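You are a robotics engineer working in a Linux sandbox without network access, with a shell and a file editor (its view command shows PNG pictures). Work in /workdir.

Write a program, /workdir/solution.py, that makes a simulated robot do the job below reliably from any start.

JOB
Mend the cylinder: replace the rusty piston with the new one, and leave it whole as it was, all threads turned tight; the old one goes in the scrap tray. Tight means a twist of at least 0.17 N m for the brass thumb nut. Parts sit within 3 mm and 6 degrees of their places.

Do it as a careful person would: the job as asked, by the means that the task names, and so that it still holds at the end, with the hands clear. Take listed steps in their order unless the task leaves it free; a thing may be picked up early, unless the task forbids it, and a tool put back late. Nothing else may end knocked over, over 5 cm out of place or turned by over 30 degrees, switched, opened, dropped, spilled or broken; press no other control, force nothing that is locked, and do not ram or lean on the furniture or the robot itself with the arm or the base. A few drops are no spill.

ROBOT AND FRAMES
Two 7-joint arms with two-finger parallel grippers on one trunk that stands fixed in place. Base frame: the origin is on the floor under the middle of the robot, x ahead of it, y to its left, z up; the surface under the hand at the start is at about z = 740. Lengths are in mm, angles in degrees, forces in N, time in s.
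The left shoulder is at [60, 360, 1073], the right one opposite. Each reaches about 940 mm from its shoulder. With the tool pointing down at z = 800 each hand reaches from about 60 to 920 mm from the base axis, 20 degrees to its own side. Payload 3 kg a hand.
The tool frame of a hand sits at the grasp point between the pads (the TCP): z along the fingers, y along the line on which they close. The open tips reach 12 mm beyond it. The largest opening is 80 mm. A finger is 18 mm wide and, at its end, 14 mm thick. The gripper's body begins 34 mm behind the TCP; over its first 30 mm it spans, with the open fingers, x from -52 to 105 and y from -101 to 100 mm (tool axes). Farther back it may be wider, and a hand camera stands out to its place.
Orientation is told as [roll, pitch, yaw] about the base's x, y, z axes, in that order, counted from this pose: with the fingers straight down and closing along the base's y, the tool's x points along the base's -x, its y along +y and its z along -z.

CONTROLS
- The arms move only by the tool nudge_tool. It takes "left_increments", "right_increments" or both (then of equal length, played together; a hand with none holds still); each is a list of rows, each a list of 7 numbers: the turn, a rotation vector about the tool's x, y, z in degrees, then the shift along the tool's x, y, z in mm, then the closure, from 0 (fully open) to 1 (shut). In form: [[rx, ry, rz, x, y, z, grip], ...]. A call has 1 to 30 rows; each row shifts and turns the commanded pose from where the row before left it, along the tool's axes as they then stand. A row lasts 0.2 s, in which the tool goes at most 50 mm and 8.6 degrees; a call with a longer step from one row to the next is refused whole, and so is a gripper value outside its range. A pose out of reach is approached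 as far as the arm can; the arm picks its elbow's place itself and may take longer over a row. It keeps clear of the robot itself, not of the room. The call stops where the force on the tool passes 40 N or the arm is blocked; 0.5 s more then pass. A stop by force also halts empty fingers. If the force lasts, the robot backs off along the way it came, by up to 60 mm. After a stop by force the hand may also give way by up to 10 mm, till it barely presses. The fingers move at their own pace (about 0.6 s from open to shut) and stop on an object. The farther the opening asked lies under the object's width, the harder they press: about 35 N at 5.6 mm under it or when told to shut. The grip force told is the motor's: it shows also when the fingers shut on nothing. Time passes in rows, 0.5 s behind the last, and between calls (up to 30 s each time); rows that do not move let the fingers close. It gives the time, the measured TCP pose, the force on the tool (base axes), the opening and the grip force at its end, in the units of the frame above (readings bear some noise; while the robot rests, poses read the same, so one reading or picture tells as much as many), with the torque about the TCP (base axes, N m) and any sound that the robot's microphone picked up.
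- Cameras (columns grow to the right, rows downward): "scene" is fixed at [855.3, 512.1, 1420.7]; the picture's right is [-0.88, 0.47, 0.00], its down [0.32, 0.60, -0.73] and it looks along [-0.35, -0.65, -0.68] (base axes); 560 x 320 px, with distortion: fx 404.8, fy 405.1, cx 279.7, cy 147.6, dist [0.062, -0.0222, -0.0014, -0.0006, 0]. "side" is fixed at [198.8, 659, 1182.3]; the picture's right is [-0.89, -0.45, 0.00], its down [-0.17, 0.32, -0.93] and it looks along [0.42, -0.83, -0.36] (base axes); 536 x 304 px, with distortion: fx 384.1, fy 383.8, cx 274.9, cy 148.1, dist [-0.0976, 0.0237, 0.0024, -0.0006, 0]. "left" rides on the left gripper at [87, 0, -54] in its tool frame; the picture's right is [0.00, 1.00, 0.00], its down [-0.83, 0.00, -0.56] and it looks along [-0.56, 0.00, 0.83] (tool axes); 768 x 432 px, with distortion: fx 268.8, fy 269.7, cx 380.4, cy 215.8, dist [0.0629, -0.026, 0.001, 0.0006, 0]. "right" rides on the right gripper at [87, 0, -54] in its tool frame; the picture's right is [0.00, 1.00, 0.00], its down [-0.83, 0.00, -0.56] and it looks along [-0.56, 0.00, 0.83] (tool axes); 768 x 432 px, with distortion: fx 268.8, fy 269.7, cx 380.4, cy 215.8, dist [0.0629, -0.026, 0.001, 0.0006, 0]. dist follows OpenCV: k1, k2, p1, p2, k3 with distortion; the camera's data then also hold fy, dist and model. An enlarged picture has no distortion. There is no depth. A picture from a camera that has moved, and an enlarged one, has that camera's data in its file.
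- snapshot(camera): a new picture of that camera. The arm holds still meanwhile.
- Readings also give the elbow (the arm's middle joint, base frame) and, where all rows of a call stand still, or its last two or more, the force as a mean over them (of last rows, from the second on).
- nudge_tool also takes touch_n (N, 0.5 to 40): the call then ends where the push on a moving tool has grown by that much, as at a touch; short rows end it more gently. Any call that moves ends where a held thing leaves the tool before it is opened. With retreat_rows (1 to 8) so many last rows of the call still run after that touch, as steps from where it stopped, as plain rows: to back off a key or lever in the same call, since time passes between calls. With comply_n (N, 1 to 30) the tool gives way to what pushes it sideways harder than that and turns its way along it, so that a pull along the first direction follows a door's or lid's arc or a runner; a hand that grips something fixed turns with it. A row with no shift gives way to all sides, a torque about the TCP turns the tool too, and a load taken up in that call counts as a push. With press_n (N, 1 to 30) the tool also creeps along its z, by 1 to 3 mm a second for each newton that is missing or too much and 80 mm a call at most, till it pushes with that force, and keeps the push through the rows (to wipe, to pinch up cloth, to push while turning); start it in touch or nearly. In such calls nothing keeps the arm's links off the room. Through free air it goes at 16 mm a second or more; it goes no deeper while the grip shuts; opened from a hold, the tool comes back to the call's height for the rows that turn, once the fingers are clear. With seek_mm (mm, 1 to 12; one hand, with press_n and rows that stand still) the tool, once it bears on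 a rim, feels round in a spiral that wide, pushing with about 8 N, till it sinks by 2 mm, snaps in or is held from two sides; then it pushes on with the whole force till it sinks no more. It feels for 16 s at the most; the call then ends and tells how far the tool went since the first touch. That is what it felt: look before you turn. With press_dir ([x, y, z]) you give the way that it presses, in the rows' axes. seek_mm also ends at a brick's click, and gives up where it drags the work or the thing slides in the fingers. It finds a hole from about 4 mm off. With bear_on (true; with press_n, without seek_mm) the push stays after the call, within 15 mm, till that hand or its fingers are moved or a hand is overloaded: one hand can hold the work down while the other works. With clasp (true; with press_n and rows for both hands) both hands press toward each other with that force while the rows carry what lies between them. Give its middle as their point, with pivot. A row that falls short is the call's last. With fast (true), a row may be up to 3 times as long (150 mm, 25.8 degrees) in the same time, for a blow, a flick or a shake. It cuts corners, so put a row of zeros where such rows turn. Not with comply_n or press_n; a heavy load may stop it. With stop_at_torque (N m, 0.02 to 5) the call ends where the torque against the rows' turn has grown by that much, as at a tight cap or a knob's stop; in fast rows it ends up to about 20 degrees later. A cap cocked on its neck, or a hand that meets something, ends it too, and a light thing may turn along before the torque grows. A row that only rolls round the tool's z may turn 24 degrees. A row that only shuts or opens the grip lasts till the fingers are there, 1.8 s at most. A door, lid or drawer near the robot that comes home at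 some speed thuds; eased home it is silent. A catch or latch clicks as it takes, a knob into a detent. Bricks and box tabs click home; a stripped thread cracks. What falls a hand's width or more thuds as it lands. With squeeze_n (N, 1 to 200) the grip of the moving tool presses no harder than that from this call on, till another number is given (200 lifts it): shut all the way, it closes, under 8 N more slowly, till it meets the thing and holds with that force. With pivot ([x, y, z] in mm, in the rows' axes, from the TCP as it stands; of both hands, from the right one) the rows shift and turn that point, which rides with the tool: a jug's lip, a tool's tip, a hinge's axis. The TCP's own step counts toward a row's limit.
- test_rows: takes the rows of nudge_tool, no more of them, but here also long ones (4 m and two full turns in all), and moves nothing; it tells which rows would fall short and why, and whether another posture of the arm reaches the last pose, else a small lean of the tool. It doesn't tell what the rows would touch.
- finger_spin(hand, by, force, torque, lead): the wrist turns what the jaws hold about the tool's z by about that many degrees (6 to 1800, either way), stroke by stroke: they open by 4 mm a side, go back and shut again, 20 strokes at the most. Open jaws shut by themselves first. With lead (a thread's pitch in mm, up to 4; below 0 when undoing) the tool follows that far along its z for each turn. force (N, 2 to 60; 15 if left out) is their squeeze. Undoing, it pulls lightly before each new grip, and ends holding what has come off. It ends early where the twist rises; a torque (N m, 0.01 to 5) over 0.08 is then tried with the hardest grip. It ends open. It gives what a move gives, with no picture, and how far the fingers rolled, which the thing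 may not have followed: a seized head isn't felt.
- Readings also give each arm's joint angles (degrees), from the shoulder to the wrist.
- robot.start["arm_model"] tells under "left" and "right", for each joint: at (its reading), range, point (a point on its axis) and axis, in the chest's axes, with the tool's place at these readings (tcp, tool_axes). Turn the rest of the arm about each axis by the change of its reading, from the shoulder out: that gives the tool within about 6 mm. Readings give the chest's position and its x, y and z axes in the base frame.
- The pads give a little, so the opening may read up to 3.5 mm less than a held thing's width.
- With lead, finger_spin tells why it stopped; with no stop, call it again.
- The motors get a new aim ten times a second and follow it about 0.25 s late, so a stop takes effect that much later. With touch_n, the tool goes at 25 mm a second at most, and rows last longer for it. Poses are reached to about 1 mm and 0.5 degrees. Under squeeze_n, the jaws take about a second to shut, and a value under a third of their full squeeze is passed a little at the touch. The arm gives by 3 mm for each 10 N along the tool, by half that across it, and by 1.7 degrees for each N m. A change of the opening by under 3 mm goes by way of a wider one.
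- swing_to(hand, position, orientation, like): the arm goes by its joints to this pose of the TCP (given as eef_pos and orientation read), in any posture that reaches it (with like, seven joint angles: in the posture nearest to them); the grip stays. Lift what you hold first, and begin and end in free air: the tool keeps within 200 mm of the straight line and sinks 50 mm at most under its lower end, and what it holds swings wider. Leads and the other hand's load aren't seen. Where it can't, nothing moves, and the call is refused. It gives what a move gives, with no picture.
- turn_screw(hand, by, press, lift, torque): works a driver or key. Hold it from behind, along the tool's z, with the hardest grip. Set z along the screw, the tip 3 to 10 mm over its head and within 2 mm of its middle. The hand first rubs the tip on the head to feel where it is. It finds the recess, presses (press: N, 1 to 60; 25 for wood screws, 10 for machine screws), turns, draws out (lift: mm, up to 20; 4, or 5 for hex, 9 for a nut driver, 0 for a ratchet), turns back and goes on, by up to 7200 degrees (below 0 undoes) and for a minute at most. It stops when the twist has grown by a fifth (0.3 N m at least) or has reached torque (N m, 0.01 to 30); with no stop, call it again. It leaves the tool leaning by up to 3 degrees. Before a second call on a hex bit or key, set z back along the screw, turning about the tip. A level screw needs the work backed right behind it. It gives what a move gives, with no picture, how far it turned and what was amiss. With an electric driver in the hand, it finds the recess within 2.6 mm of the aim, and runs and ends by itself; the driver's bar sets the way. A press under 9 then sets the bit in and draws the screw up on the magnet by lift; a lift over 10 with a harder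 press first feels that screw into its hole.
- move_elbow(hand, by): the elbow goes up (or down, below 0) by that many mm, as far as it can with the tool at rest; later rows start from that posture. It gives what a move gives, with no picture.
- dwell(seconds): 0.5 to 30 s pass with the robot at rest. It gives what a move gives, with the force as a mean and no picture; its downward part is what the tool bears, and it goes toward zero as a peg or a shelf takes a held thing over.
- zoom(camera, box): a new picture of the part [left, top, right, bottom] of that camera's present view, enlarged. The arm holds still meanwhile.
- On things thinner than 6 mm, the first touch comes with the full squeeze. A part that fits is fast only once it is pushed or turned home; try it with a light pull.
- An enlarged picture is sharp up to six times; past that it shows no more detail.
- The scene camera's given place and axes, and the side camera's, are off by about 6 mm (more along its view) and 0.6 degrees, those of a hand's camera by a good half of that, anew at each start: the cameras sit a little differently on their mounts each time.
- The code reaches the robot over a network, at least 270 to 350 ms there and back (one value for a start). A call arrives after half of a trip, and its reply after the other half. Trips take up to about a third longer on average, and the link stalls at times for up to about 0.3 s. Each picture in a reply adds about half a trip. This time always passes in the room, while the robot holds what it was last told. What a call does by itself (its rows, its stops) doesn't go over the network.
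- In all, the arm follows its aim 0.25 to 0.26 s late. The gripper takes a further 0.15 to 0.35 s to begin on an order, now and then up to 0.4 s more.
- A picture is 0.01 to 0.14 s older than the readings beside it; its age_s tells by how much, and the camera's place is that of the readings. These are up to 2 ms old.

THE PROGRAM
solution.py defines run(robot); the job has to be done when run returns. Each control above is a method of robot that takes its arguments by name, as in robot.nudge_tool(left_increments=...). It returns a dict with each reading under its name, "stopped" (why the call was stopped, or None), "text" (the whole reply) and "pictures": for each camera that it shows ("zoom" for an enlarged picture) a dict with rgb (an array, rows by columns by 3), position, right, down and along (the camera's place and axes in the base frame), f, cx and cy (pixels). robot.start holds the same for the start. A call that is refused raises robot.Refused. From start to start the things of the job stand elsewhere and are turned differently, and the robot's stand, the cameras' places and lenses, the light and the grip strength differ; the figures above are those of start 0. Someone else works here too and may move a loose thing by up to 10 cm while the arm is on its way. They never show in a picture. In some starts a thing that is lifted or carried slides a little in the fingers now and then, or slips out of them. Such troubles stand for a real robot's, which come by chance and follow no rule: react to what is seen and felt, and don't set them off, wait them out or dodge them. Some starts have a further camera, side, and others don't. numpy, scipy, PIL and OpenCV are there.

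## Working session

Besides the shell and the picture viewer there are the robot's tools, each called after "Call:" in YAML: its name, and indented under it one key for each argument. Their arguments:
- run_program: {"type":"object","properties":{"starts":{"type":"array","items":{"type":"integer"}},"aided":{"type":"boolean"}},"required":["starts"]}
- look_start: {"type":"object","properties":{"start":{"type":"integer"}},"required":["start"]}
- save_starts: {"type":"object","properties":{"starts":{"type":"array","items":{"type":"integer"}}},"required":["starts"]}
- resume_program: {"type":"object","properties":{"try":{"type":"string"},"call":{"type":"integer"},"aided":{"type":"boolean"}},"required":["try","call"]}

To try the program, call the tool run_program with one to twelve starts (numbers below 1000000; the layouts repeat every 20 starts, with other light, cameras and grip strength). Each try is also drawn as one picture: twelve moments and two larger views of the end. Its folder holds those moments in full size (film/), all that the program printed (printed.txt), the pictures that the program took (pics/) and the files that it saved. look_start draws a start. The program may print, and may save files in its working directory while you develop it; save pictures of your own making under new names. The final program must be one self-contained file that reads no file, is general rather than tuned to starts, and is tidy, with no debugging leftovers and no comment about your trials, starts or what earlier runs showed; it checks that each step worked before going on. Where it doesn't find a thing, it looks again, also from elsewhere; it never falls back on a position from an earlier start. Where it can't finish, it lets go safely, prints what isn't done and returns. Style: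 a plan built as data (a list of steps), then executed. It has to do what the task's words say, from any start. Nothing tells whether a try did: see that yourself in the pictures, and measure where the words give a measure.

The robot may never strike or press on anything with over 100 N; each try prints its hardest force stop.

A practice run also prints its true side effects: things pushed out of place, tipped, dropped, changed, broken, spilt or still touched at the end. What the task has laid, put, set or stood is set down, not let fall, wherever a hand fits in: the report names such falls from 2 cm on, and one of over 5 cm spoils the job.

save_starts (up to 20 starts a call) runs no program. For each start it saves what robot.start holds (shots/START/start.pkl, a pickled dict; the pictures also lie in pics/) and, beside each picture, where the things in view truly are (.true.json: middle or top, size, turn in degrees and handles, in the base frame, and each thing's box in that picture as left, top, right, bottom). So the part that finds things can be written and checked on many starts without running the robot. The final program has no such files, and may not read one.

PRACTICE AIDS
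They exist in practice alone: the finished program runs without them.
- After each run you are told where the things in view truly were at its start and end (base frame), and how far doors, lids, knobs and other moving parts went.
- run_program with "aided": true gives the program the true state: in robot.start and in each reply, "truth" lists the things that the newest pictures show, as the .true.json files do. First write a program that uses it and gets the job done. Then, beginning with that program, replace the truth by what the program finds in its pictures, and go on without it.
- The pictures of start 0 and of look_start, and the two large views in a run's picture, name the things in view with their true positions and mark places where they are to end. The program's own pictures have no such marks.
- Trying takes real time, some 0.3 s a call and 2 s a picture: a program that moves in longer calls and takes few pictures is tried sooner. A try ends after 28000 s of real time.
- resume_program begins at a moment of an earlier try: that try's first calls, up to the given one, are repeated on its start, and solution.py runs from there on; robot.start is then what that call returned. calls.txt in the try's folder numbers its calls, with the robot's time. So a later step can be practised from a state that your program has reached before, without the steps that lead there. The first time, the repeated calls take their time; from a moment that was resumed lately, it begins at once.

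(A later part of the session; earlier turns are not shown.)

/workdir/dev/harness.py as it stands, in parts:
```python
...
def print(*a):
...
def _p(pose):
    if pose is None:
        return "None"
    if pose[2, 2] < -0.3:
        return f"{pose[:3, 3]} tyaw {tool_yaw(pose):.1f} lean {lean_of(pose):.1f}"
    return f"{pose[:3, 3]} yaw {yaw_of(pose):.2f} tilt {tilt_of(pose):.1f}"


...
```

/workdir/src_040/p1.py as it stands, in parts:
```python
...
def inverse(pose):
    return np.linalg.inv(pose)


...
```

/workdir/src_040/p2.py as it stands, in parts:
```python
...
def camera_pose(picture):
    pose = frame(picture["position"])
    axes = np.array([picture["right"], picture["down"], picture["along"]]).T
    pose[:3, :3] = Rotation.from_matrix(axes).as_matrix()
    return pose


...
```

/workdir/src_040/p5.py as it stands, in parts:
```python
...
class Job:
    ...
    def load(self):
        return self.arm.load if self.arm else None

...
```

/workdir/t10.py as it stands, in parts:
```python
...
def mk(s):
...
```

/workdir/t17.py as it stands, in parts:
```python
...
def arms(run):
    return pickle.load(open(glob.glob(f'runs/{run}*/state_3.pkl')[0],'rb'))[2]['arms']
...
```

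View /workdir/my/end040.png

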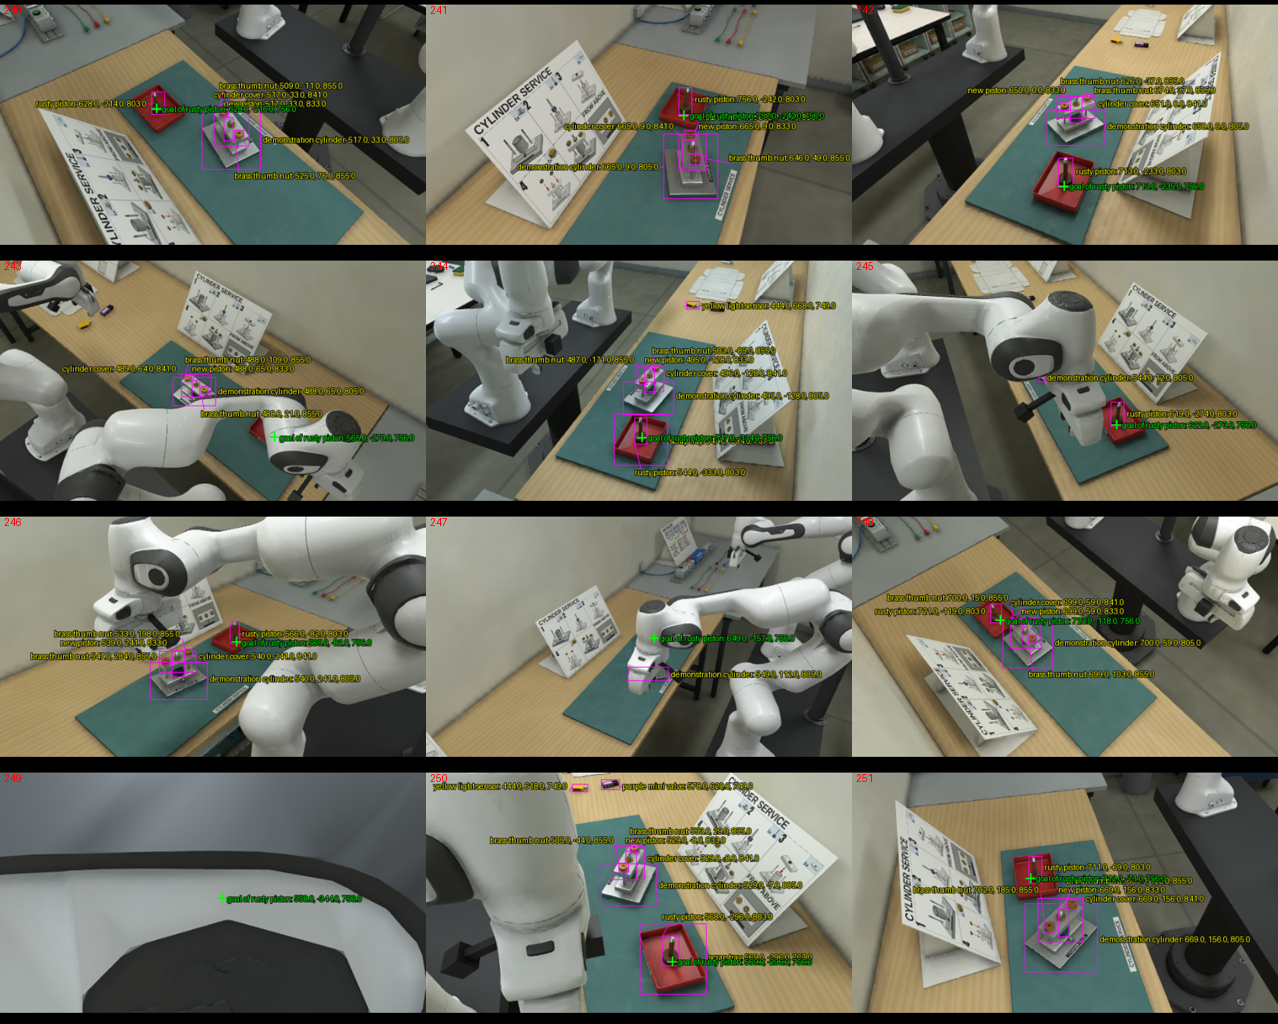

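Call:
run_program:
  starts: [252,253,254,255,256,257,258,259,261,266,269,275]

```text
start 252: the program ran to its end; ended at 741 s after 354 calls; force stops 0; side effects: none; picture: runs/041_start252/film.png
truly, at the start (base frame, mm): demonstration cylinder middle [681.0, 80.0, 805.0], turned -88.0 degrees; new piston middle [631.0, 254.0, 799.0], turned -146.0 degrees; cylinder cover middle [681.0, 80.0, 841.0], turned -88.0 degrees; brass thumb nut middle [680.0, 124.0, 855.0], turned -88.0 degrees; brass thumb nut middle [683.0, 36.0, 855.0], turned -88.0 degrees; rusty piston middle [681.0, 80.0, 833.0], turned -88.0 degrees; scrap tray top [724.0, -125.0, 756.0], turned 92.0 degrees; scrap tray middle [724.0, -125.0, 767.0], turned -88.0 degrees; cylinder service board middle [657.0, 123.0, 746.0], turned -88.0 degrees
truly, at the end (base frame, mm): demonstration cylinder middle [682.0, 80.0, 805.0], turned -88.0 degrees; new piston middle [682.0, 80.0, 833.0], turned -146.0 degrees; cylinder cover middle [681.0, 81.0, 841.0], turned -88.0 degrees; brass thumb nut middle [680.0, 124.0, 855.0], turned 23.0 degrees; brass thumb nut middle [684.0, 36.0, 855.0], turned 17.0 degrees; rusty piston middle [722.0, -126.0, 803.0], turned -89.0 degrees; scrap tray top [724.0, -125.0, 756.0], turned 92.0 degrees
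Setback while trying to fit the cover: the cover is not as it was last seen.
The cylinder is mended.

start 253: the program ran to its end; ended at 764 s after 344 calls; force stops 0; side effects: none; picture: runs/041_start253/film.png
truly, at the start (base frame, mm): demonstration cylinder middle [552.0, 22.0, 805.0], turned -90.0 degrees; new piston middle [656.0, -114.0, 799.0], turned 105.0 degrees; cylinder cover middle [552.0, 22.0, 841.0], turned -90.0 degrees; brass thumb nut middle [552.0, 66.0, 855.0], turned -90.0 degrees; brass thumb nut middle [552.0, -22.0, 855.0], turned -90.0 degrees; rusty piston middle [552.0, 22.0, 833.0], turned -90.0 degrees; scrap tray top [682.0, -291.0, 756.0], turned 54.0 degrees; scrap tray middle [682.0, -291.0, 767.0], turned -126.0 degrees; cylinder service board middle [591.0, -157.0, 746.0], turned -88.0 degrees; cylinder leaflet middle [933.0, -83.0, 873.0], turned -99.0 degrees
truly, at the end (base frame, mm): demonstration cylinder middle [551.0, 22.0, 805.0], turned -90.0 degrees; new piston middle [551.0, 22.0, 833.0], turned 104.0 degrees; cylinder cover middle [552.0, 23.0, 841.0], turned -90.0 degrees; brass thumb nut middle [551.0, 66.0, 855.0], turned 18.0 degrees; brass thumb nut middle [551.0, -22.0, 855.0], turned 39.0 degrees; rusty piston middle [680.0, -290.0, 803.0], turned -96.0 degrees; scrap tray top [682.0, -291.0, 756.0], turned 54.0 degrees; yellow light sensor middle [544.0, 619.0, 749.0], turned -15.0 degrees
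The cylinder is mended.

start 254: the program ran to its end; ended at 721 s after 332 calls; force stops 0; side effects: none; picture: runs/041_start254/film.png
truly, at the start (base frame, mm): demonstration cylinder middle [610.0, 3.0, 805.0], turned -96.0 degrees; new piston middle [742.0, 115.0, 799.0], turned -80.0 degrees; cylinder cover middle [610.0, 3.0, 841.0], turned -96.0 degrees; brass thumb nut middle [615.0, 47.0, 855.0], turned -96.0 degrees; brass thumb nut middle [605.0, -41.0, 855.0], turned -96.0 degrees; rusty piston middle [610.0, 3.0, 833.0], turned -96.0 degrees; scrap tray top [639.0, -260.0, 756.0], turned 89.0 degrees; scrap tray middle [639.0, -260.0, 767.0], turned -91.0 degrees; cylinder service board middle [585.0, -8.0, 746.0], turned -91.0 degrees; cylinder leaflet middle [926.0, 62.0, 873.0], turned -85.0 degrees
truly, at the end (base frame, mm): demonstration cylinder middle [610.0, 2.0, 805.0], turned -96.0 degrees; new piston middle [610.0, 3.0, 833.0], turned -79.0 degrees; cylinder cover middle [609.0, 3.0, 841.0], turned -96.0 degrees; brass thumb nut middle [615.0, 46.0, 855.0], turned 4.0 degrees; brass thumb nut middle [605.0, -41.0, 855.0], turned 5.0 degrees; rusty piston middle [638.0, -257.0, 803.0], turned -107.0 degrees; scrap tray top [639.0, -260.0, 756.0], turned 89.0 degrees
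The cylinder is mended.

start 255: the program ran to its end; ended at 1001 s after 425 calls; force stops 0; side effects: none; picture: runs/041_start255/film.png
truly, at the start (base frame, mm): demonstration cylinder middle [528.0, 39.0, 805.0], turned -79.0 degrees; new piston middle [751.0, 164.0, 778.0], turned 22.0 degrees; cylinder cover middle [528.0, 39.0, 841.0], turned -79.0 degrees; brass thumb nut middle [520.0, 82.0, 855.0], turned -79.0 degrees; brass thumb nut middle [537.0, -4.0, 855.0], turned -79.0 degrees; rusty piston middle [528.0, 39.0, 833.0], turned -79.0 degrees; scrap tray top [588.0, -235.0, 756.0], turned 88.0 degrees; scrap tray middle [588.0, -235.0, 767.0], turned -92.0 degrees; cylinder service board middle [535.0, 17.0, 746.0], turned -92.0 degrees
truly, at the end (base frame, mm): demonstration cylinder middle [528.0, 39.0, 805.0], turned -79.0 degrees; new piston middle [529.0, 38.0, 833.0], turned 34.0 degrees; cylinder cover middle [528.0, 39.0, 841.0], turned -79.0 degrees; brass thumb nut middle [519.0, 82.0, 855.0], turned 25.0 degrees; brass thumb nut middle [537.0, -5.0, 855.0], turned 22.0 degrees; rusty piston middle [588.0, -233.0, 803.0], turned -77.0 degrees; scrap tray top [588.0, -235.0, 756.0], turned 88.0 degrees; yellow light sensor middle [494.0, 669.0, 749.0], turned -15.0 degrees
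Setback while trying to fit the new piston: the right hand missed the new piston.
Setback while trying to fit the new piston: the right hand missed the new piston.
Setback while trying to fit the new piston: the right hand missed the new piston.
Setback while trying to fit the new piston: the left hand cannot bring the new piston to the mat.
The cylinder is mended.

start 256: the program ran to its end; ended at 728 s after 313 calls; force stops 0; side effects: none; picture: runs/041_start256/film.png
truly, at the start (base frame, mm): demonstration cylinder middle [619.0, 4.0, 805.0], turned -91.0 degrees; new piston middle [556.0, 162.0, 799.0], turned -71.0 degrees; cylinder cover middle [619.0, 4.0, 841.0], turned -91.0 degrees; brass thumb nut middle [620.0, 48.0, 855.0], turned -91.0 degrees; brass thumb nut middle [618.0, -40.0, 855.0], turned -91.0 degrees; rusty piston middle [619.0, 4.0, 833.0], turned -91.0 degrees; scrap tray top [665.0, -254.0, 756.0], turned 92.0 degrees; scrap tray middle [665.0, -254.0, 767.0], turned -88.0 degrees; cylinder service board middle [598.0, -6.0, 746.0], turned -88.0 degrees; cylinder leaflet middle [882.0, 7.0, 873.0], turned -90.0 degrees
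truly, at the end (base frame, mm): demonstration cylinder middle [619.0, 4.0, 805.0], turned -91.0 degrees; new piston middle [619.0, 4.0, 833.0], turned -72.0 degrees; cylinder cover middle [620.0, 4.0, 841.0], turned -91.0 degrees; brass thumb nut middle [620.0, 48.0, 855.0], turned 86.0 degrees; brass thumb nut middle [618.0, -40.0, 855.0], turned 37.0 degrees; rusty piston middle [664.0, -249.0, 803.0], turned -90.0 degrees; scrap tray top [665.0, -254.0, 756.0], turned 91.0 degrees
The cylinder is mended.

start 257: the program ran to its end; ended at 755 s after 345 calls; force stops 0; side effects: none; picture: runs/041_start257/film.png
truly, at the start (base frame, mm): demonstration cylinder middle [667.0, 206.0, 805.0], turned -47.0 degrees; new piston middle [765.0, 428.0, 799.0], turned 94.0 degrees; cylinder cover middle [667.0, 206.0, 841.0], turned -47.0 degrees; brass thumb nut middle [637.0, 238.0, 855.0], turned -47.0 degrees; brass thumb nut middle [697.0, 173.0, 855.0], turned -47.0 degrees; rusty piston middle [667.0, 206.0, 833.0], turned -47.0 degrees; scrap tray top [721.0, -91.0, 756.0], turned 92.0 degrees; scrap tray middle [721.0, -91.0, 767.0], turned -88.0 degrees; cylinder service board middle [655.0, 157.0, 746.0], turned -88.0 degrees
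truly, at the end (base frame, mm): demonstration cylinder middle [666.0, 205.0, 805.0], turned -47.0 degrees; new piston middle [666.0, 205.0, 833.0], turned 95.0 degrees; cylinder cover middle [666.0, 205.0, 841.0], turned -46.0 degrees; brass thumb nut middle [636.0, 237.0, 855.0], turned 50.0 degrees; brass thumb nut middle [696.0, 173.0, 855.0], turned 64.0 degrees; rusty piston middle [719.0, -91.0, 803.0], turned -45.0 degrees; scrap tray top [722.0, -91.0, 756.0], turned 92.0 degrees
Setback while trying to fit the cover: the cover is not as it was last seen.
The cylinder is mended.

start 258: the program ran to its end; ended at 794 s after 354 calls; force stops 0; side effects: none; picture: runs/041_start258/film.png
truly, at the start (base frame, mm): demonstration cylinder middle [645.0, -144.0, 805.0], turned -79.0 degrees; new piston middle [753.0, 36.0, 799.0], turned -77.0 degrees; cylinder cover middle [645.0, -144.0, 841.0], turned -79.0 degrees; brass thumb nut middle [637.0, -100.0, 855.0], turned -79.0 degrees; brass thumb nut middle [654.0, -187.0, 855.0], turned -79.0 degrees; rusty piston middle [645.0, -144.0, 833.0], turned -79.0 degrees; scrap tray top [646.0, -338.0, 756.0], turned 89.0 degrees; cylinder service board middle [591.0, -87.0, 746.0], turned -91.0 degrees; scrap tray middle [646.0, -338.0, 767.0], turned -91.0 degrees
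truly, at the end (base frame, mm): demonstration cylinder middle [645.0, -143.0, 805.0], turned -79.0 degrees; new piston middle [646.0, -143.0, 833.0], turned -78.0 degrees; cylinder cover middle [645.0, -143.0, 841.0], turned -80.0 degrees; brass thumb nut middle [637.0, -100.0, 855.0], turned -34.0 degrees; brass thumb nut middle [654.0, -187.0, 855.0], turned -52.0 degrees; rusty piston middle [643.0, -337.0, 803.0], turned -91.0 degrees; scrap tray top [646.0, -338.0, 756.0], turned 89.0 degrees; yellow light sensor middle [544.0, 619.0, 749.0], turned -15.0 degrees
The cylinder is mended.

start 259: the program ran to its end; ended at 863 s after 375 calls; force stops 0; side effects: none; picture: runs/041_start259/film.png
truly, at the start (base frame, mm): demonstration cylinder middle [514.0, -139.0, 805.0], turned -112.0 degrees; new piston middle [753.0, -40.0, 778.0], turned -121.0 degrees; cylinder cover middle [514.0, -139.0, 841.0], turned -112.0 degrees; brass thumb nut middle [531.0, -98.0, 855.0], turned -112.0 degrees; brass thumb nut middle [498.0, -179.0, 855.0], turned -112.0 degrees; rusty piston middle [514.0, -139.0, 833.0], turned -112.0 degrees; scrap tray top [603.0, -332.0, 756.0], turned 92.0 degrees; cylinder service board middle [535.0, -84.0, 746.0], turned -88.0 degrees; scrap tray middle [603.0, -332.0, 767.0], turned -88.0 degrees
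truly, at the end (base frame, mm): demonstration cylinder middle [515.0, -138.0, 805.0], turned -112.0 degrees; new piston middle [515.0, -138.0, 833.0], turned -72.0 degrees; cylinder cover middle [514.0, -138.0, 841.0], turned -112.0 degrees; brass thumb nut middle [531.0, -97.0, 855.0], turned -5.0 degrees; brass thumb nut middle [498.0, -179.0, 855.0], turned 91.0 degrees; rusty piston middle [603.0, -333.0, 803.0], turned -119.0 degrees; scrap tray top [603.0, -331.0, 756.0], turned 92.0 degrees; yellow light sensor middle [494.0, 619.0, 749.0], turned -15.0 degrees; scrap tray middle [603.0, -331.0, 767.0], turned -88.0 degrees
The cylinder is mended.

start 261: the program ran to its end; ended at 731 s after 328 calls; force stops 0; side effects: none; picture: runs/041_start261/film.png
truly, at the start (base frame, mm): demonstration cylinder middle [665.0, 10.0, 805.0], turned -65.0 degrees; new piston middle [843.0, 146.0, 799.0], turned -16.0 degrees; cylinder cover middle [665.0, 10.0, 841.0], turned -65.0 degrees; brass thumb nut middle [646.0, 49.0, 855.0], turned -65.0 degrees; brass thumb nut middle [683.0, -30.0, 855.0], turned -65.0 degrees; rusty piston middle [665.0, 10.0, 833.0], turned -65.0 degrees; scrap tray top [757.0, -242.0, 756.0], turned 89.0 degrees; cylinder service board middle [701.0, 9.0, 746.0], turned -91.0 degrees; scrap tray middle [757.0, -242.0, 767.0], turned -91.0 degrees
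truly, at the end (base frame, mm): demonstration cylinder middle [665.0, 9.0, 805.0], turned -65.0 degrees; new piston middle [665.0, 9.0, 833.0], turned -17.0 degrees; cylinder cover middle [665.0, 10.0, 841.0], turned -65.0 degrees; brass thumb nut middle [646.0, 49.0, 855.0], turned 48.0 degrees; brass thumb nut middle [684.0, -30.0, 855.0], turned 130.0 degrees; rusty piston middle [756.0, -241.0, 803.0], turned -77.0 degrees; scrap tray top [757.0, -243.0, 756.0], turned 89.0 degrees
The cylinder is mended.

start 266: the program ran to its end; ended at 716 s after 323 calls; force stops 0; side effects: none; picture: runs/041_start266/film.png
truly, at the start (base frame, mm): demonstration cylinder middle [541.0, 241.0, 805.0], turned -99.0 degrees; new piston middle [598.0, 386.0, 799.0], turned -10.0 degrees; cylinder cover middle [541.0, 241.0, 841.0], turned -99.0 degrees; brass thumb nut middle [548.0, 284.0, 855.0], turned -99.0 degrees; brass thumb nut middle [534.0, 197.0, 855.0], turned -99.0 degrees; rusty piston middle [541.0, 241.0, 833.0], turned -99.0 degrees; scrap tray top [565.0, -82.0, 756.0], turned 92.0 degrees; scrap tray middle [565.0, -82.0, 767.0], turned -88.0 degrees; cylinder leaflet middle [813.0, 34.0, 873.0], turned -91.0 degrees; cylinder service board middle [495.0, 165.0, 746.0], turned -88.0 degrees
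truly, at the end (base frame, mm): demonstration cylinder middle [541.0, 241.0, 805.0], turned -100.0 degrees; new piston middle [541.0, 241.0, 833.0], turned -10.0 degrees; cylinder cover middle [541.0, 241.0, 841.0], turned -99.0 degrees; brass thumb nut middle [548.0, 284.0, 855.0], turned -29.0 degrees; brass thumb nut middle [533.0, 197.0, 855.0], turned 14.0 degrees; rusty piston middle [565.0, -80.0, 803.0], turned -104.0 degrees; scrap tray top [565.0, -82.0, 756.0], turned 92.0 degrees
The cylinder is mended.

start 269: the program ran to its end; ended at 713 s after 311 calls; force stops 0; side effects: none; picture: runs/041_start269/film.png
truly, at the start (base frame, mm): demonstration cylinder middle [461.0, -138.0, 805.0], turned -85.0 degrees; new piston middle [602.0, 4.0, 799.0], turned -50.0 degrees; cylinder cover middle [461.0, -138.0, 841.0], turned -85.0 degrees; brass thumb nut middle [457.0, -94.0, 855.0], turned -85.0 degrees; brass thumb nut middle [465.0, -182.0, 855.0], turned -85.0 degrees; rusty piston middle [461.0, -138.0, 833.0], turned -85.0 degrees; scrap tray top [558.0, -344.0, 756.0], turned 92.0 degrees; scrap tray middle [558.0, -344.0, 767.0], turned -88.0 degrees; cylinder leaflet middle [843.0, -48.0, 873.0], turned -86.0 degrees; cylinder service board middle [490.0, -96.0, 746.0], turned -88.0 degrees
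truly, at the end (base frame, mm): demonstration cylinder middle [461.0, -138.0, 805.0], turned -85.0 degrees; new piston middle [461.0, -139.0, 833.0], turned -49.0 degrees; cylinder cover middle [461.0, -138.0, 841.0], turned -85.0 degrees; brass thumb nut middle [457.0, -94.0, 855.0], turned -48.0 degrees; brass thumb nut middle [465.0, -182.0, 855.0], turned 10.0 degrees; rusty piston middle [558.0, -341.0, 803.0], turned -90.0 degrees; scrap tray top [558.0, -344.0, 756.0], turned 92.0 degrees; yellow light sensor middle [444.0, 668.0, 749.0], turned -15.0 degrees; scrap tray middle [558.0, -344.0, 767.0], turned -88.0 degrees
The cylinder is mended.

start 275: the program ran to its end; ended at 838 s after 379 calls; force stops 0; side effects: none; picture: runs/041_start275/film.png
truly, at the start (base frame, mm): demonstration cylinder middle [528.0, 39.0, 805.0], turned -79.0 degrees; new piston middle [751.0, 164.0, 778.0], turned 22.0 degrees; cylinder cover middle [528.0, 39.0, 841.0], turned -79.0 degrees; brass thumb nut middle [520.0, 82.0, 855.0], turned -79.0 degrees; brass thumb nut middle [537.0, -4.0, 855.0], turned -79.0 degrees; rusty piston middle [528.0, 39.0, 833.0], turned -79.0 degrees; scrap tray top [588.0, -235.0, 756.0], turned 88.0 degrees; scrap tray middle [588.0, -235.0, 767.0], turned -92.0 degrees; cylinder service board middle [535.0, 17.0, 746.0], turned -92.0 degrees; cylinder leaflet middle [872.0, 99.0, 873.0], turned -81.0 degrees
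truly, at the end (base frame, mm): demonstration cylinder middle [528.0, 39.0, 805.0], turned -79.0 degrees; new piston middle [528.0, 39.0, 833.0], turned -91.0 degrees; cylinder cover middle [528.0, 40.0, 841.0], turned -78.0 degrees; brass thumb nut middle [519.0, 82.0, 855.0], turned 34.0 degrees; brass thumb nut middle [537.0, -4.0, 855.0], turned 13.0 degrees; rusty piston middle [587.0, -233.0, 803.0], turned -78.0 degrees; scrap tray top [588.0, -235.0, 756.0], turned 88.0 degrees; yellow light sensor middle [494.0, 669.0, 749.0], turned -15.0 degrees
The cylinder is mended.
```

```bash
cd /workdir; cat runs/041_start255/printed.txt; wc -l runs/041_start255/calls.txt; sed -n '150,265p' runs/041_start255/calls.txt | cut -c1-110
```

```text
Setback while trying to fit the new piston: the right hand missed the new piston.
Setback while trying to fit the new piston: the right hand missed the new piston.
Setback while trying to fit the new piston: the right hand missed the new piston.
Setback while trying to fit the new piston: the left hand cannot bring the new piston to the mat.
The cylinder is mended.
425 runs/041_start255/calls.txt
150 363.1 s zoom
151 365.5 s nudge_tool
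152 366.0 s zoom
153 368.9 s nudge_tool
154 369.3 s snapshot
155 375.9 s nudge_tool
156 377.3 s nudge_tool
157 382.3 s nudge_tool
158 382.8 s zoom
159 385.7 s nudge_tool
160 387.2 s nudge_tool
161 389.3 s nudge_tool
162 390.8 s nudge_tool
163 396.6 s nudge_tool
164 397.7 s nudge_tool
165 402.2 s nudge_tool
166 405.6 s nudge_tool
167 407.6 s nudge_tool
168 409.6 s nudge_tool
169 411.2 s nudge_tool
170 412.9 s nudge_tool
171 414.6 s nudge_tool
172 418.3 s nudge_tool
173 422.0 s nudge_tool
174 425.7 s nudge_tool
175 428.1 s nudge_tool
176 429.6 s nudge_tool
177 434.1 s nudge_tool
178 437.6 s nudge_tool
179 439.6 s nudge_tool
180 441.8 s nudge_tool
181 443.3 s nudge_tool
182 444.8 s nudge_tool
183 446.4 s nudge_tool
184 450.3 s nudge_tool
185 453.9 s nudge_tool
186 457.6 s nudge_tool
187 459.9 s nudge_tool
188 461.6 s nudge_tool
189 466.1 s nudge_tool
190 469.6 s nudge_tool
191 471.5 s nudge_tool
192 473.8 s nudge_tool
193 475.3 s nudge_tool
194 477.2 s nudge_tool
195 478.9 s nudge_tool
196 482.8 s nudge_tool
197 486.6 s nudge_tool
198 490.2 s nudge_tool
199 497.1 s nudge_tool
200 504.1 s nudge_tool
201 511.0 s nudge_tool
202 516.1 s nudge_tool
203 517.6 s nudge_tool
204 519.0 s nudge_tool
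205 521.3 s nudge_tool
206 521.7 s snapshot
207 524.2 s nudge_tool
208 524.6 s snapshot
209 528.0 s nudge_tool
210 528.4 s snapshot
211 532.2 s nudge_tool
212 532.6 s zoom
213 535.1 s nudge_tool
214 535.5 s zoom
215 538.0 s nudge_tool
216 538.4 s zoom
217 546.9 s nudge_tool
218 547.3 s zoom
219 550.1 s nudge_tool
220 551.8 s nudge_tool
221 552.9 s nudge_tool
222 554.9 s nudge_tool
223 556.5 s nudge_tool
224 564.7 s nudge_tool
225 566.8 s nudge_tool
226 568.7 s nudge_tool
227 573.2 s nudge_tool
228 577.1 s nudge_tool
229 579.0 s nudge_tool
230 581.2 s nudge_tool
231 582.7 s nudge_tool
232 583.9 s nudge_tool
233 585.4 s nudge_tool
234 587.0 s nudge_tool
235 588.0 s nudge_tool
236 592.2 s nudge_tool
237 596.6 s nudge_tool
238 600.6 s nudge_tool
239 605.2 s nudge_tool
240 608.2 s nudge_tool
241 610.3 s nudge_tool
242 611.8 s nudge_tool
243 613.3 s nudge_tool
244 616.2 s nudge_tool
245 616.7 s snapshot
246 619.3 s nudge_tool
247 619.6 s snapshot
248 622.9 s nudge_tool
249 623.3 s snapshot
250 626.8 s nudge_tool
251 627.2 s zoom
252 629.8 s nudge_tool
253 630.2 s zoom
254 632.7 s nudge_tool
255 633.1 s zoom
256 635.9 s nudge_tool
257 636.2 s zoom
258 638.9 s nudge_tool
259 640.6 s nudge_tool
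260 641.7 s nudge_tool
261 643.2 s nudge_tool
262 644.8 s nudge_tool
263 645.2 s zoom
264 648.8 s nudge_tool
265 649.2 s zoom
```

View /workdir/runs/041_start255/film.png

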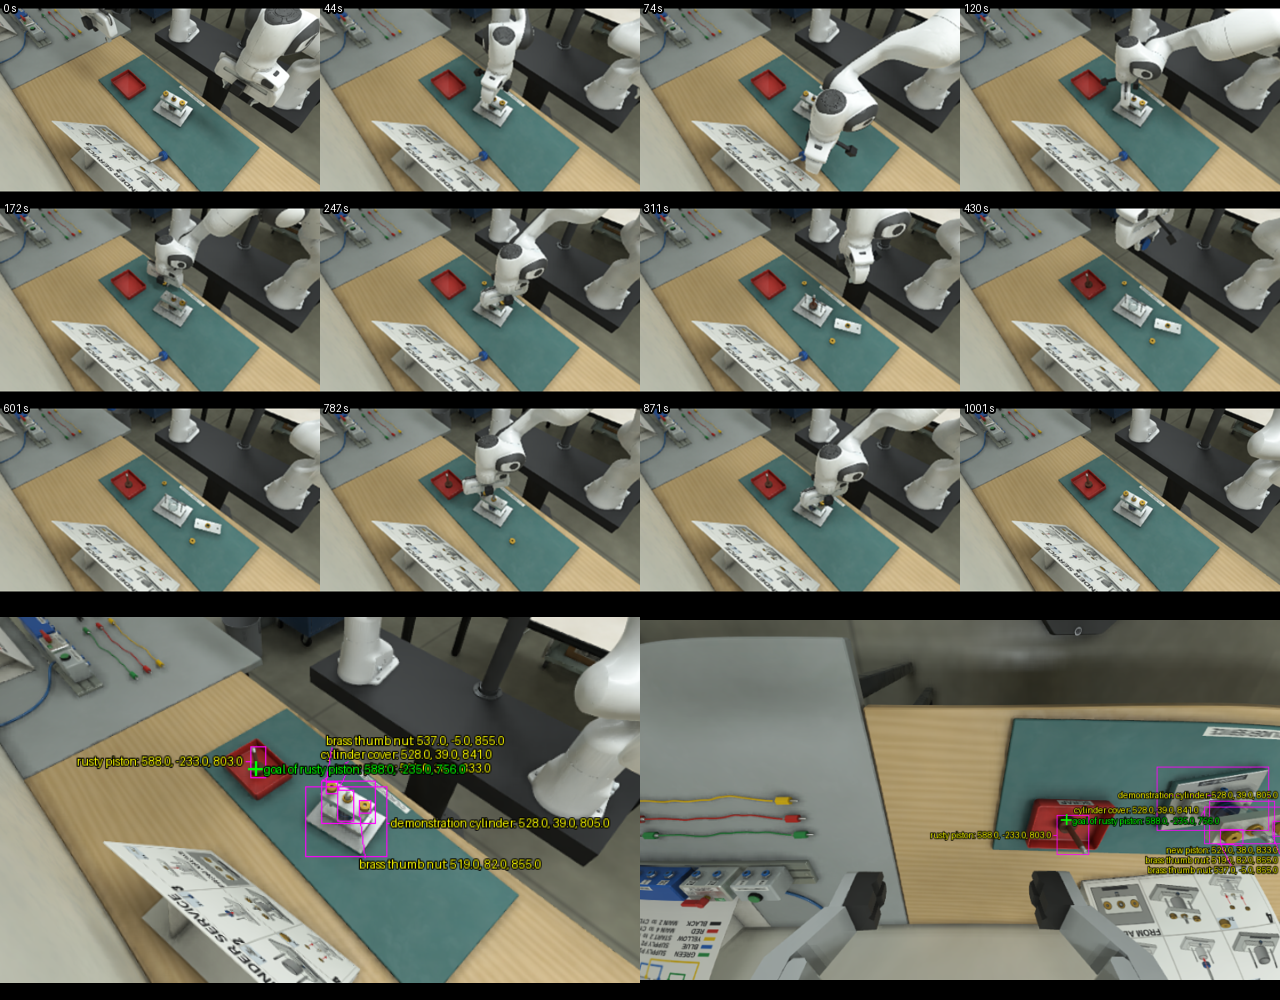

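```bash
cd /workdir && cat > solution.py <<'EOF'
def run(robot):
    s = robot.start
    for h in ("left", "right"):
        print(h, s[h + "_eef_pos"], s[h + "_orientation"], s[h + "_opening"], s[h + "_ft_force"])
    for cam in ("left", "right", "scene"):
        d = robot.snapshot(camera=cam)
        print(cam, [t for t in d.get("truth", []) if t["name"] == "new piston"])
EOF
```

```text
(no output)
```

Call:
resume_program:
  try: "041_start255"
  call: 170
  aided: true

```text
start 255: the program ran to its end; ended at 415 s after 3 calls; force stops 0; side effects: cyl piston is still touched; picture: runs/042_start255/film.png
truly, at the start (base frame, mm): demonstration cylinder middle [528.0, 39.0, 805.0], turned -79.0 degrees; new piston middle [751.0, 164.0, 778.0], turned 22.0 degrees; cylinder cover middle [528.0, 39.0, 841.0], turned -79.0 degrees; brass thumb nut middle [520.0, 82.0, 855.0], turned -79.0 degrees; brass thumb nut middle [537.0, -4.0, 855.0], turned -79.0 degrees; rusty piston middle [528.0, 39.0, 833.0], turned -79.0 degrees; scrap tray top [588.0, -235.0, 756.0], turned 88.0 degrees; scrap tray middle [588.0, -235.0, 767.0], turned -92.0 degrees; cylinder service board middle [535.0, 17.0, 746.0], turned -92.0 degrees
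truly, at the end (base frame, mm): demonstration cylinder middle [528.0, 39.0, 805.0], turned -79.0 degrees; new piston middle [540.0, -123.0, 1068.0], turned -90.0 degrees; cylinder cover middle [479.0, 211.0, 765.0], turned -60.0 degrees; brass thumb nut middle [582.0, 209.0, 759.0], turned 15.0 degrees; brass thumb nut middle [441.0, -110.0, 759.0], turned 17.0 degrees; rusty piston middle [588.0, -233.0, 803.0], turned -77.0 degrees; scrap tray top [588.0, -235.0, 756.0], turned 88.0 degrees; cylinder service board middle [535.0, 17.0, 746.0], turned -92.0 degrees; scrap tray middle [588.0, -235.0, 767.0], turned -92.0 degrees; cylinder leaflet middle [872.0, 99.0, 873.0], turned -81.0 degrees
left [540.2, -90.9, 1048.5] [0.2, -34.8, -90.2] 37.9 [0.8, 0.4, -1.8]
right [540.4, -130.3, 1096.7] [-0.3, -35.2, 90.4] 0.3 [-0.8, 0.2, 0.3]
left [{'name': 'new piston', 'centre': [540.0, -123.0, 1068.0], 'size': [39.0, 39.0, 94.0], 'yaw': -90.0, 'tilt': 52, 'foot_top_z': [1023.0, 1112.0]}]
right [{'name': 'new piston', 'centre': [540.0, -123.0, 1068.0], 'size': [39.0, 39.0, 94.0], 'yaw': -90.0, 'tilt': 52, 'foot_top_z': [1023.0, 1112.0]}]
scene [{'name': 'new piston', 'centre': [540.0, -123.0, 1068.0], 'size': [39.0, 39.0, 94.0], 'yaw': -90.0, 'tilt': 52, 'foot_top_z': [1023.0, 1112.0]}]
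```

```bash
cd /workdir && cp final_040.py solution.py && ls runs/042_start255/pics | tail; python3 - <<'EOF'
import glob
from PIL import Image
fs=sorted(glob.glob('/workdir/runs/042_start255/pics/*.png'))[-3:]
print(fs)
out=Image.new('RGB',(1280,720))
for i,f in enumerate(fs): out.paste(Image.open(f).convert('RGB').resize((640,360)),(640*(i%2),360*(i//2)))
out.save('/workdir/my/t255.png')
EOF
for r in 027_start155 027_start159 025_start1{20..31} 016_start75 016_start79 026_start135 026_start139; do [ -f runs/$r/log.txt ] && grep -H -A0 "pick: new piston\|settle: new piston" runs/$r/log.txt | grep -v "tilt 0.0\|exact True" | cut -c1-220; done
```

```text
209_left.json
209_left.png
210_right.json
210_right.png
211_scene.json
211_scene.png
['/workdir/runs/042_start255/pics/209_left.png', '/workdir/runs/042_start255/pics/210_right.png', '/workdir/runs/042_start255/pics/211_scene.png']
runs/027_start155/log.txt:     settle: new piston fitted False proud 0.0 [709.47 169.79 756.32] yaw -8.58 tilt 67.7 
--
runs/027_start155/log.txt:     pick: new piston -> cylinder: left [716.87 167.2  765.36] tyaw -3.1 lean 14.2 hold (0, 0, 8.5) short 6.0 exact False grip turn [ 0. 70.  0.] (11.0s)
--
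runs/027_start159/log.txt:     settle: new piston fitted False proud 0.0 [712.74 -42.21 756.27] yaw 2.45 tilt 61.6 
--
runs/027_start159/log.txt:     pick: new piston -> cylinder: right [719.34 -41.93 766.24] tyaw 2.5 lean 8.4 hold (0, 0, 8.5) short 6.0 exact False grip turn [ 0. 70.  0.] (5.7s)
--
--
--
--
--
--
--
--
--
--
--
--
--
--
runs/016_start75/log.txt:     settle: new piston fitted False proud 0.0 [708.81 169.01 757.46] yaw -9.47 tilt 63.7 
--
runs/016_start75/log.txt:     pick: new piston -> cylinder: left [715.53 166.41 767.01] tyaw -3.5 lean 15.1 hold (0, 0, 8.5) short 6.0 exact False grip turn [ 0. 70.  0.] (10.9s)
--
runs/016_start79/log.txt:     settle: new piston fitted False proud 0.0 [713.38 -42.96 756.59] yaw 3.01 tilt 59.7 
--
runs/016_start79/log.txt:     pick: new piston -> cylinder: right [720.62 -42.58 761.87] tyaw 3.0 lean 5.3 hold (0, 0, 8.5) short 1.0 exact False grip turn [ 0. 65.  0.] (9.3s)
--
runs/026_start135/log.txt:     settle: new piston fitted False proud 0.0 [710.58 171.01 757.65] yaw -8.46 tilt 59.8 
--
runs/026_start135/log.txt:     pick: new piston -> cylinder: left [716.18 168.66 767.54] tyaw -2.6 lean 20.5 hold (0, 0, 8.5) short 6.0 exact False grip turn [ 0. 75.  0.] (7.5s)
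--
runs/026_start139/log.txt:     settle: new piston fitted False proud 0.0 [712.36 -42.61 756.9 ] yaw 2.73 tilt 61.3 
--
runs/026_start139/log.txt:     pick: new piston -> cylinder: right [719.75 -42.26 761.97] tyaw 2.7 lean 3.7 hold (0, 0, 8.5) short 1.0 exact False grip turn [ 0. 65.  0.] (5.1s)
--
```

View /workdir/my/t255.png

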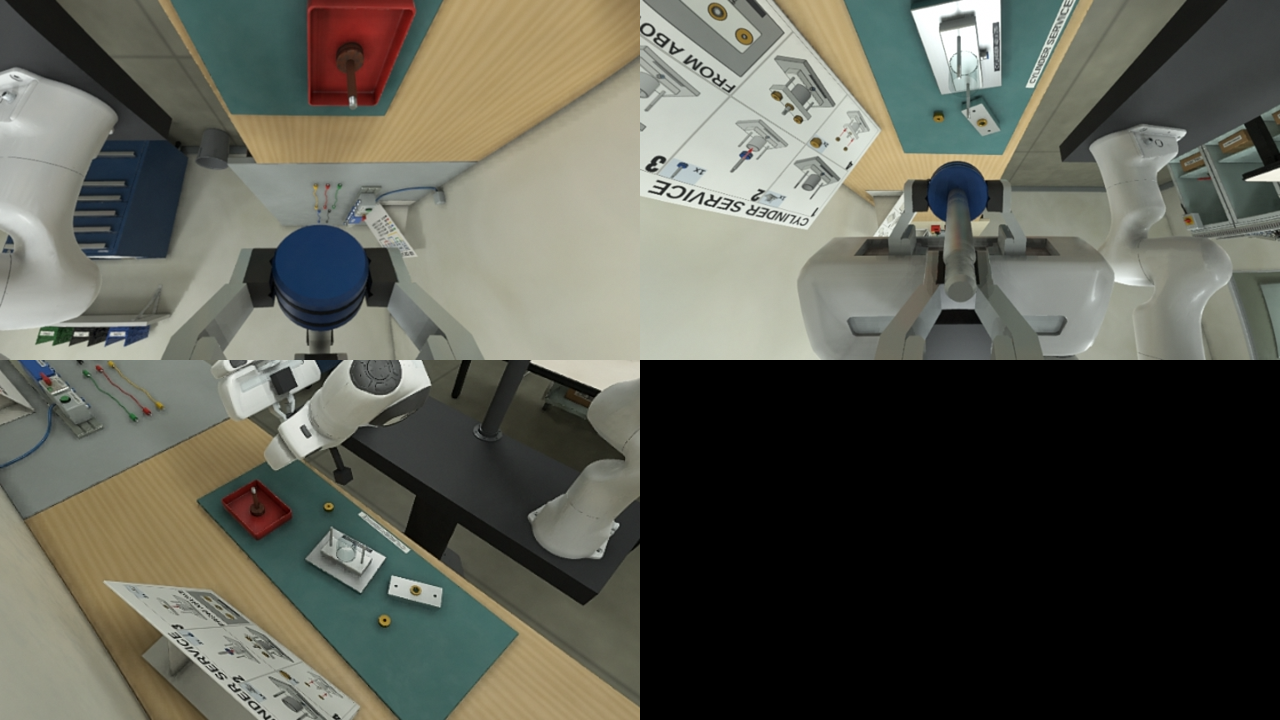

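```bash
cd /workdir && python3 - <<'EOF'
import glob,json
from PIL import Image
fs=sorted(glob.glob('/workdir/runs/041_start255/pics/*.png'))
for f in fs:
    n=int(f.split('/')[-1][:3])
    if 185<n<275: print(f.split('/')[-1], [round(v) for v in json.load(open(f[:-3]+'json'))['position']], end='; ')
EOF
```

```text
187_zoom.png [533, -343, 965]; 189_right.png [365, -101, 1061]; 193_zoom.png [620, 163, 858]; 247_left.png [355, 158, 1062]; 249_left.png [332, 42, 1063]; 251_left.png [473, 275, 1062]; 253_zoom.png [505, 44, 962]; 255_zoom.png [503, 152, 962]; 258_zoom.png [588, 222, 963]; 260_zoom.png [699, 139, 878]; 
```

```bash
cd /workdir && python3 - <<'EOF'
from PIL import Image
out=Image.new('RGB',(1280,760))
p='/workdir/runs/041_start255/pics/'
for i,f in enumerate(('247_left','251_left')): out.paste(Image.open(p+f+'.png').convert('RGB').resize((640,360)),(640*i,0))
for i,f in enumerate(('253_zoom','255_zoom','258_zoom')):
    im=Image.open(p+f+'.png').convert('RGB'); im.thumbnail((420,400)); out.paste(im,(426*i,360))
out.save('/workdir/my/t255.png')
EOF
```

```text
(no output)
```

View /workdir/my/t255.png

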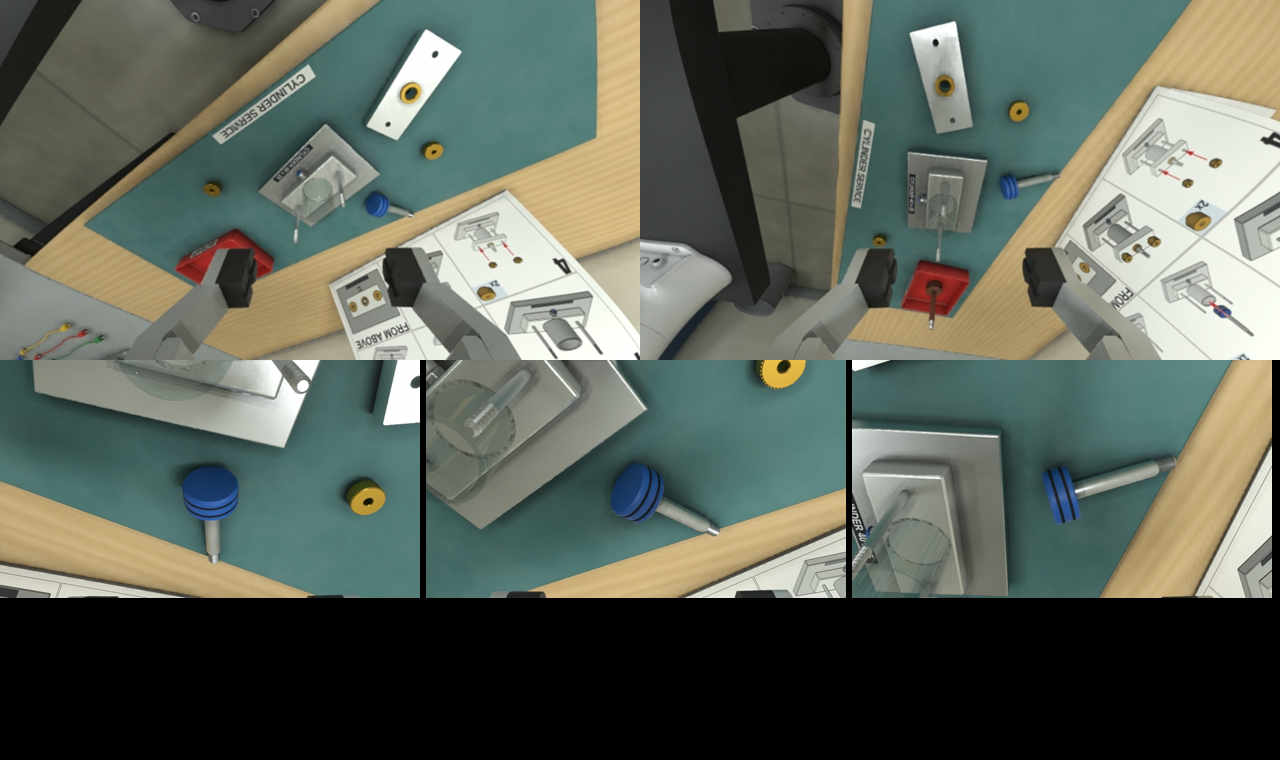

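```bash
cd /workdir && cat > t35.py <<'EOF'
from t10 import *
from t10 import _p
import json,glob
from PIL import Image
job=mk(15); mount=job.arms[0].mount
def pic(f):
    d=json.load(open(f[:-3]+'json')); d['rgb']=np.array(Image.open(f).convert('RGB')); return d
for run in ('041_start255','041_start275'):
    fs=sorted(glob.glob(f'runs/{run}/pics/*_zoom.png'))
    for f in fs:
        tool=camera_pose(pic(f))@inverse(mount)
        if tool[0,3]>640 and tool[1,3]>50: print(run,f[-12:],_p(tool))
EOF
python3 t35.py
```

```text
041_start255 042_zoom.png [674.81 139.06 910.83] tyaw 34.0 lean 0.0
041_start255 044_zoom.png [669.96 183.37 909.83] tyaw -16.2 lean 0.2
041_start255 047_zoom.png [691.69 226.   909.97] tyaw -65.8 lean 0.3
041_start255 193_zoom.png [715.34 166.24 822.53] tyaw -3.8 lean 16.4
041_start275 042_zoom.png [676.26 142.56 909.96] tyaw 33.7 lean 0.1
041_start275 044_zoom.png [668.41 182.1  908.97] tyaw -16.4 lean 0.2
041_start275 047_zoom.png [693.85 219.06 909.37] tyaw -66.0 lean 0.3
041_start275 205_zoom.png [716.58 169.93 822.33] tyaw -3.7 lean 16.8
```

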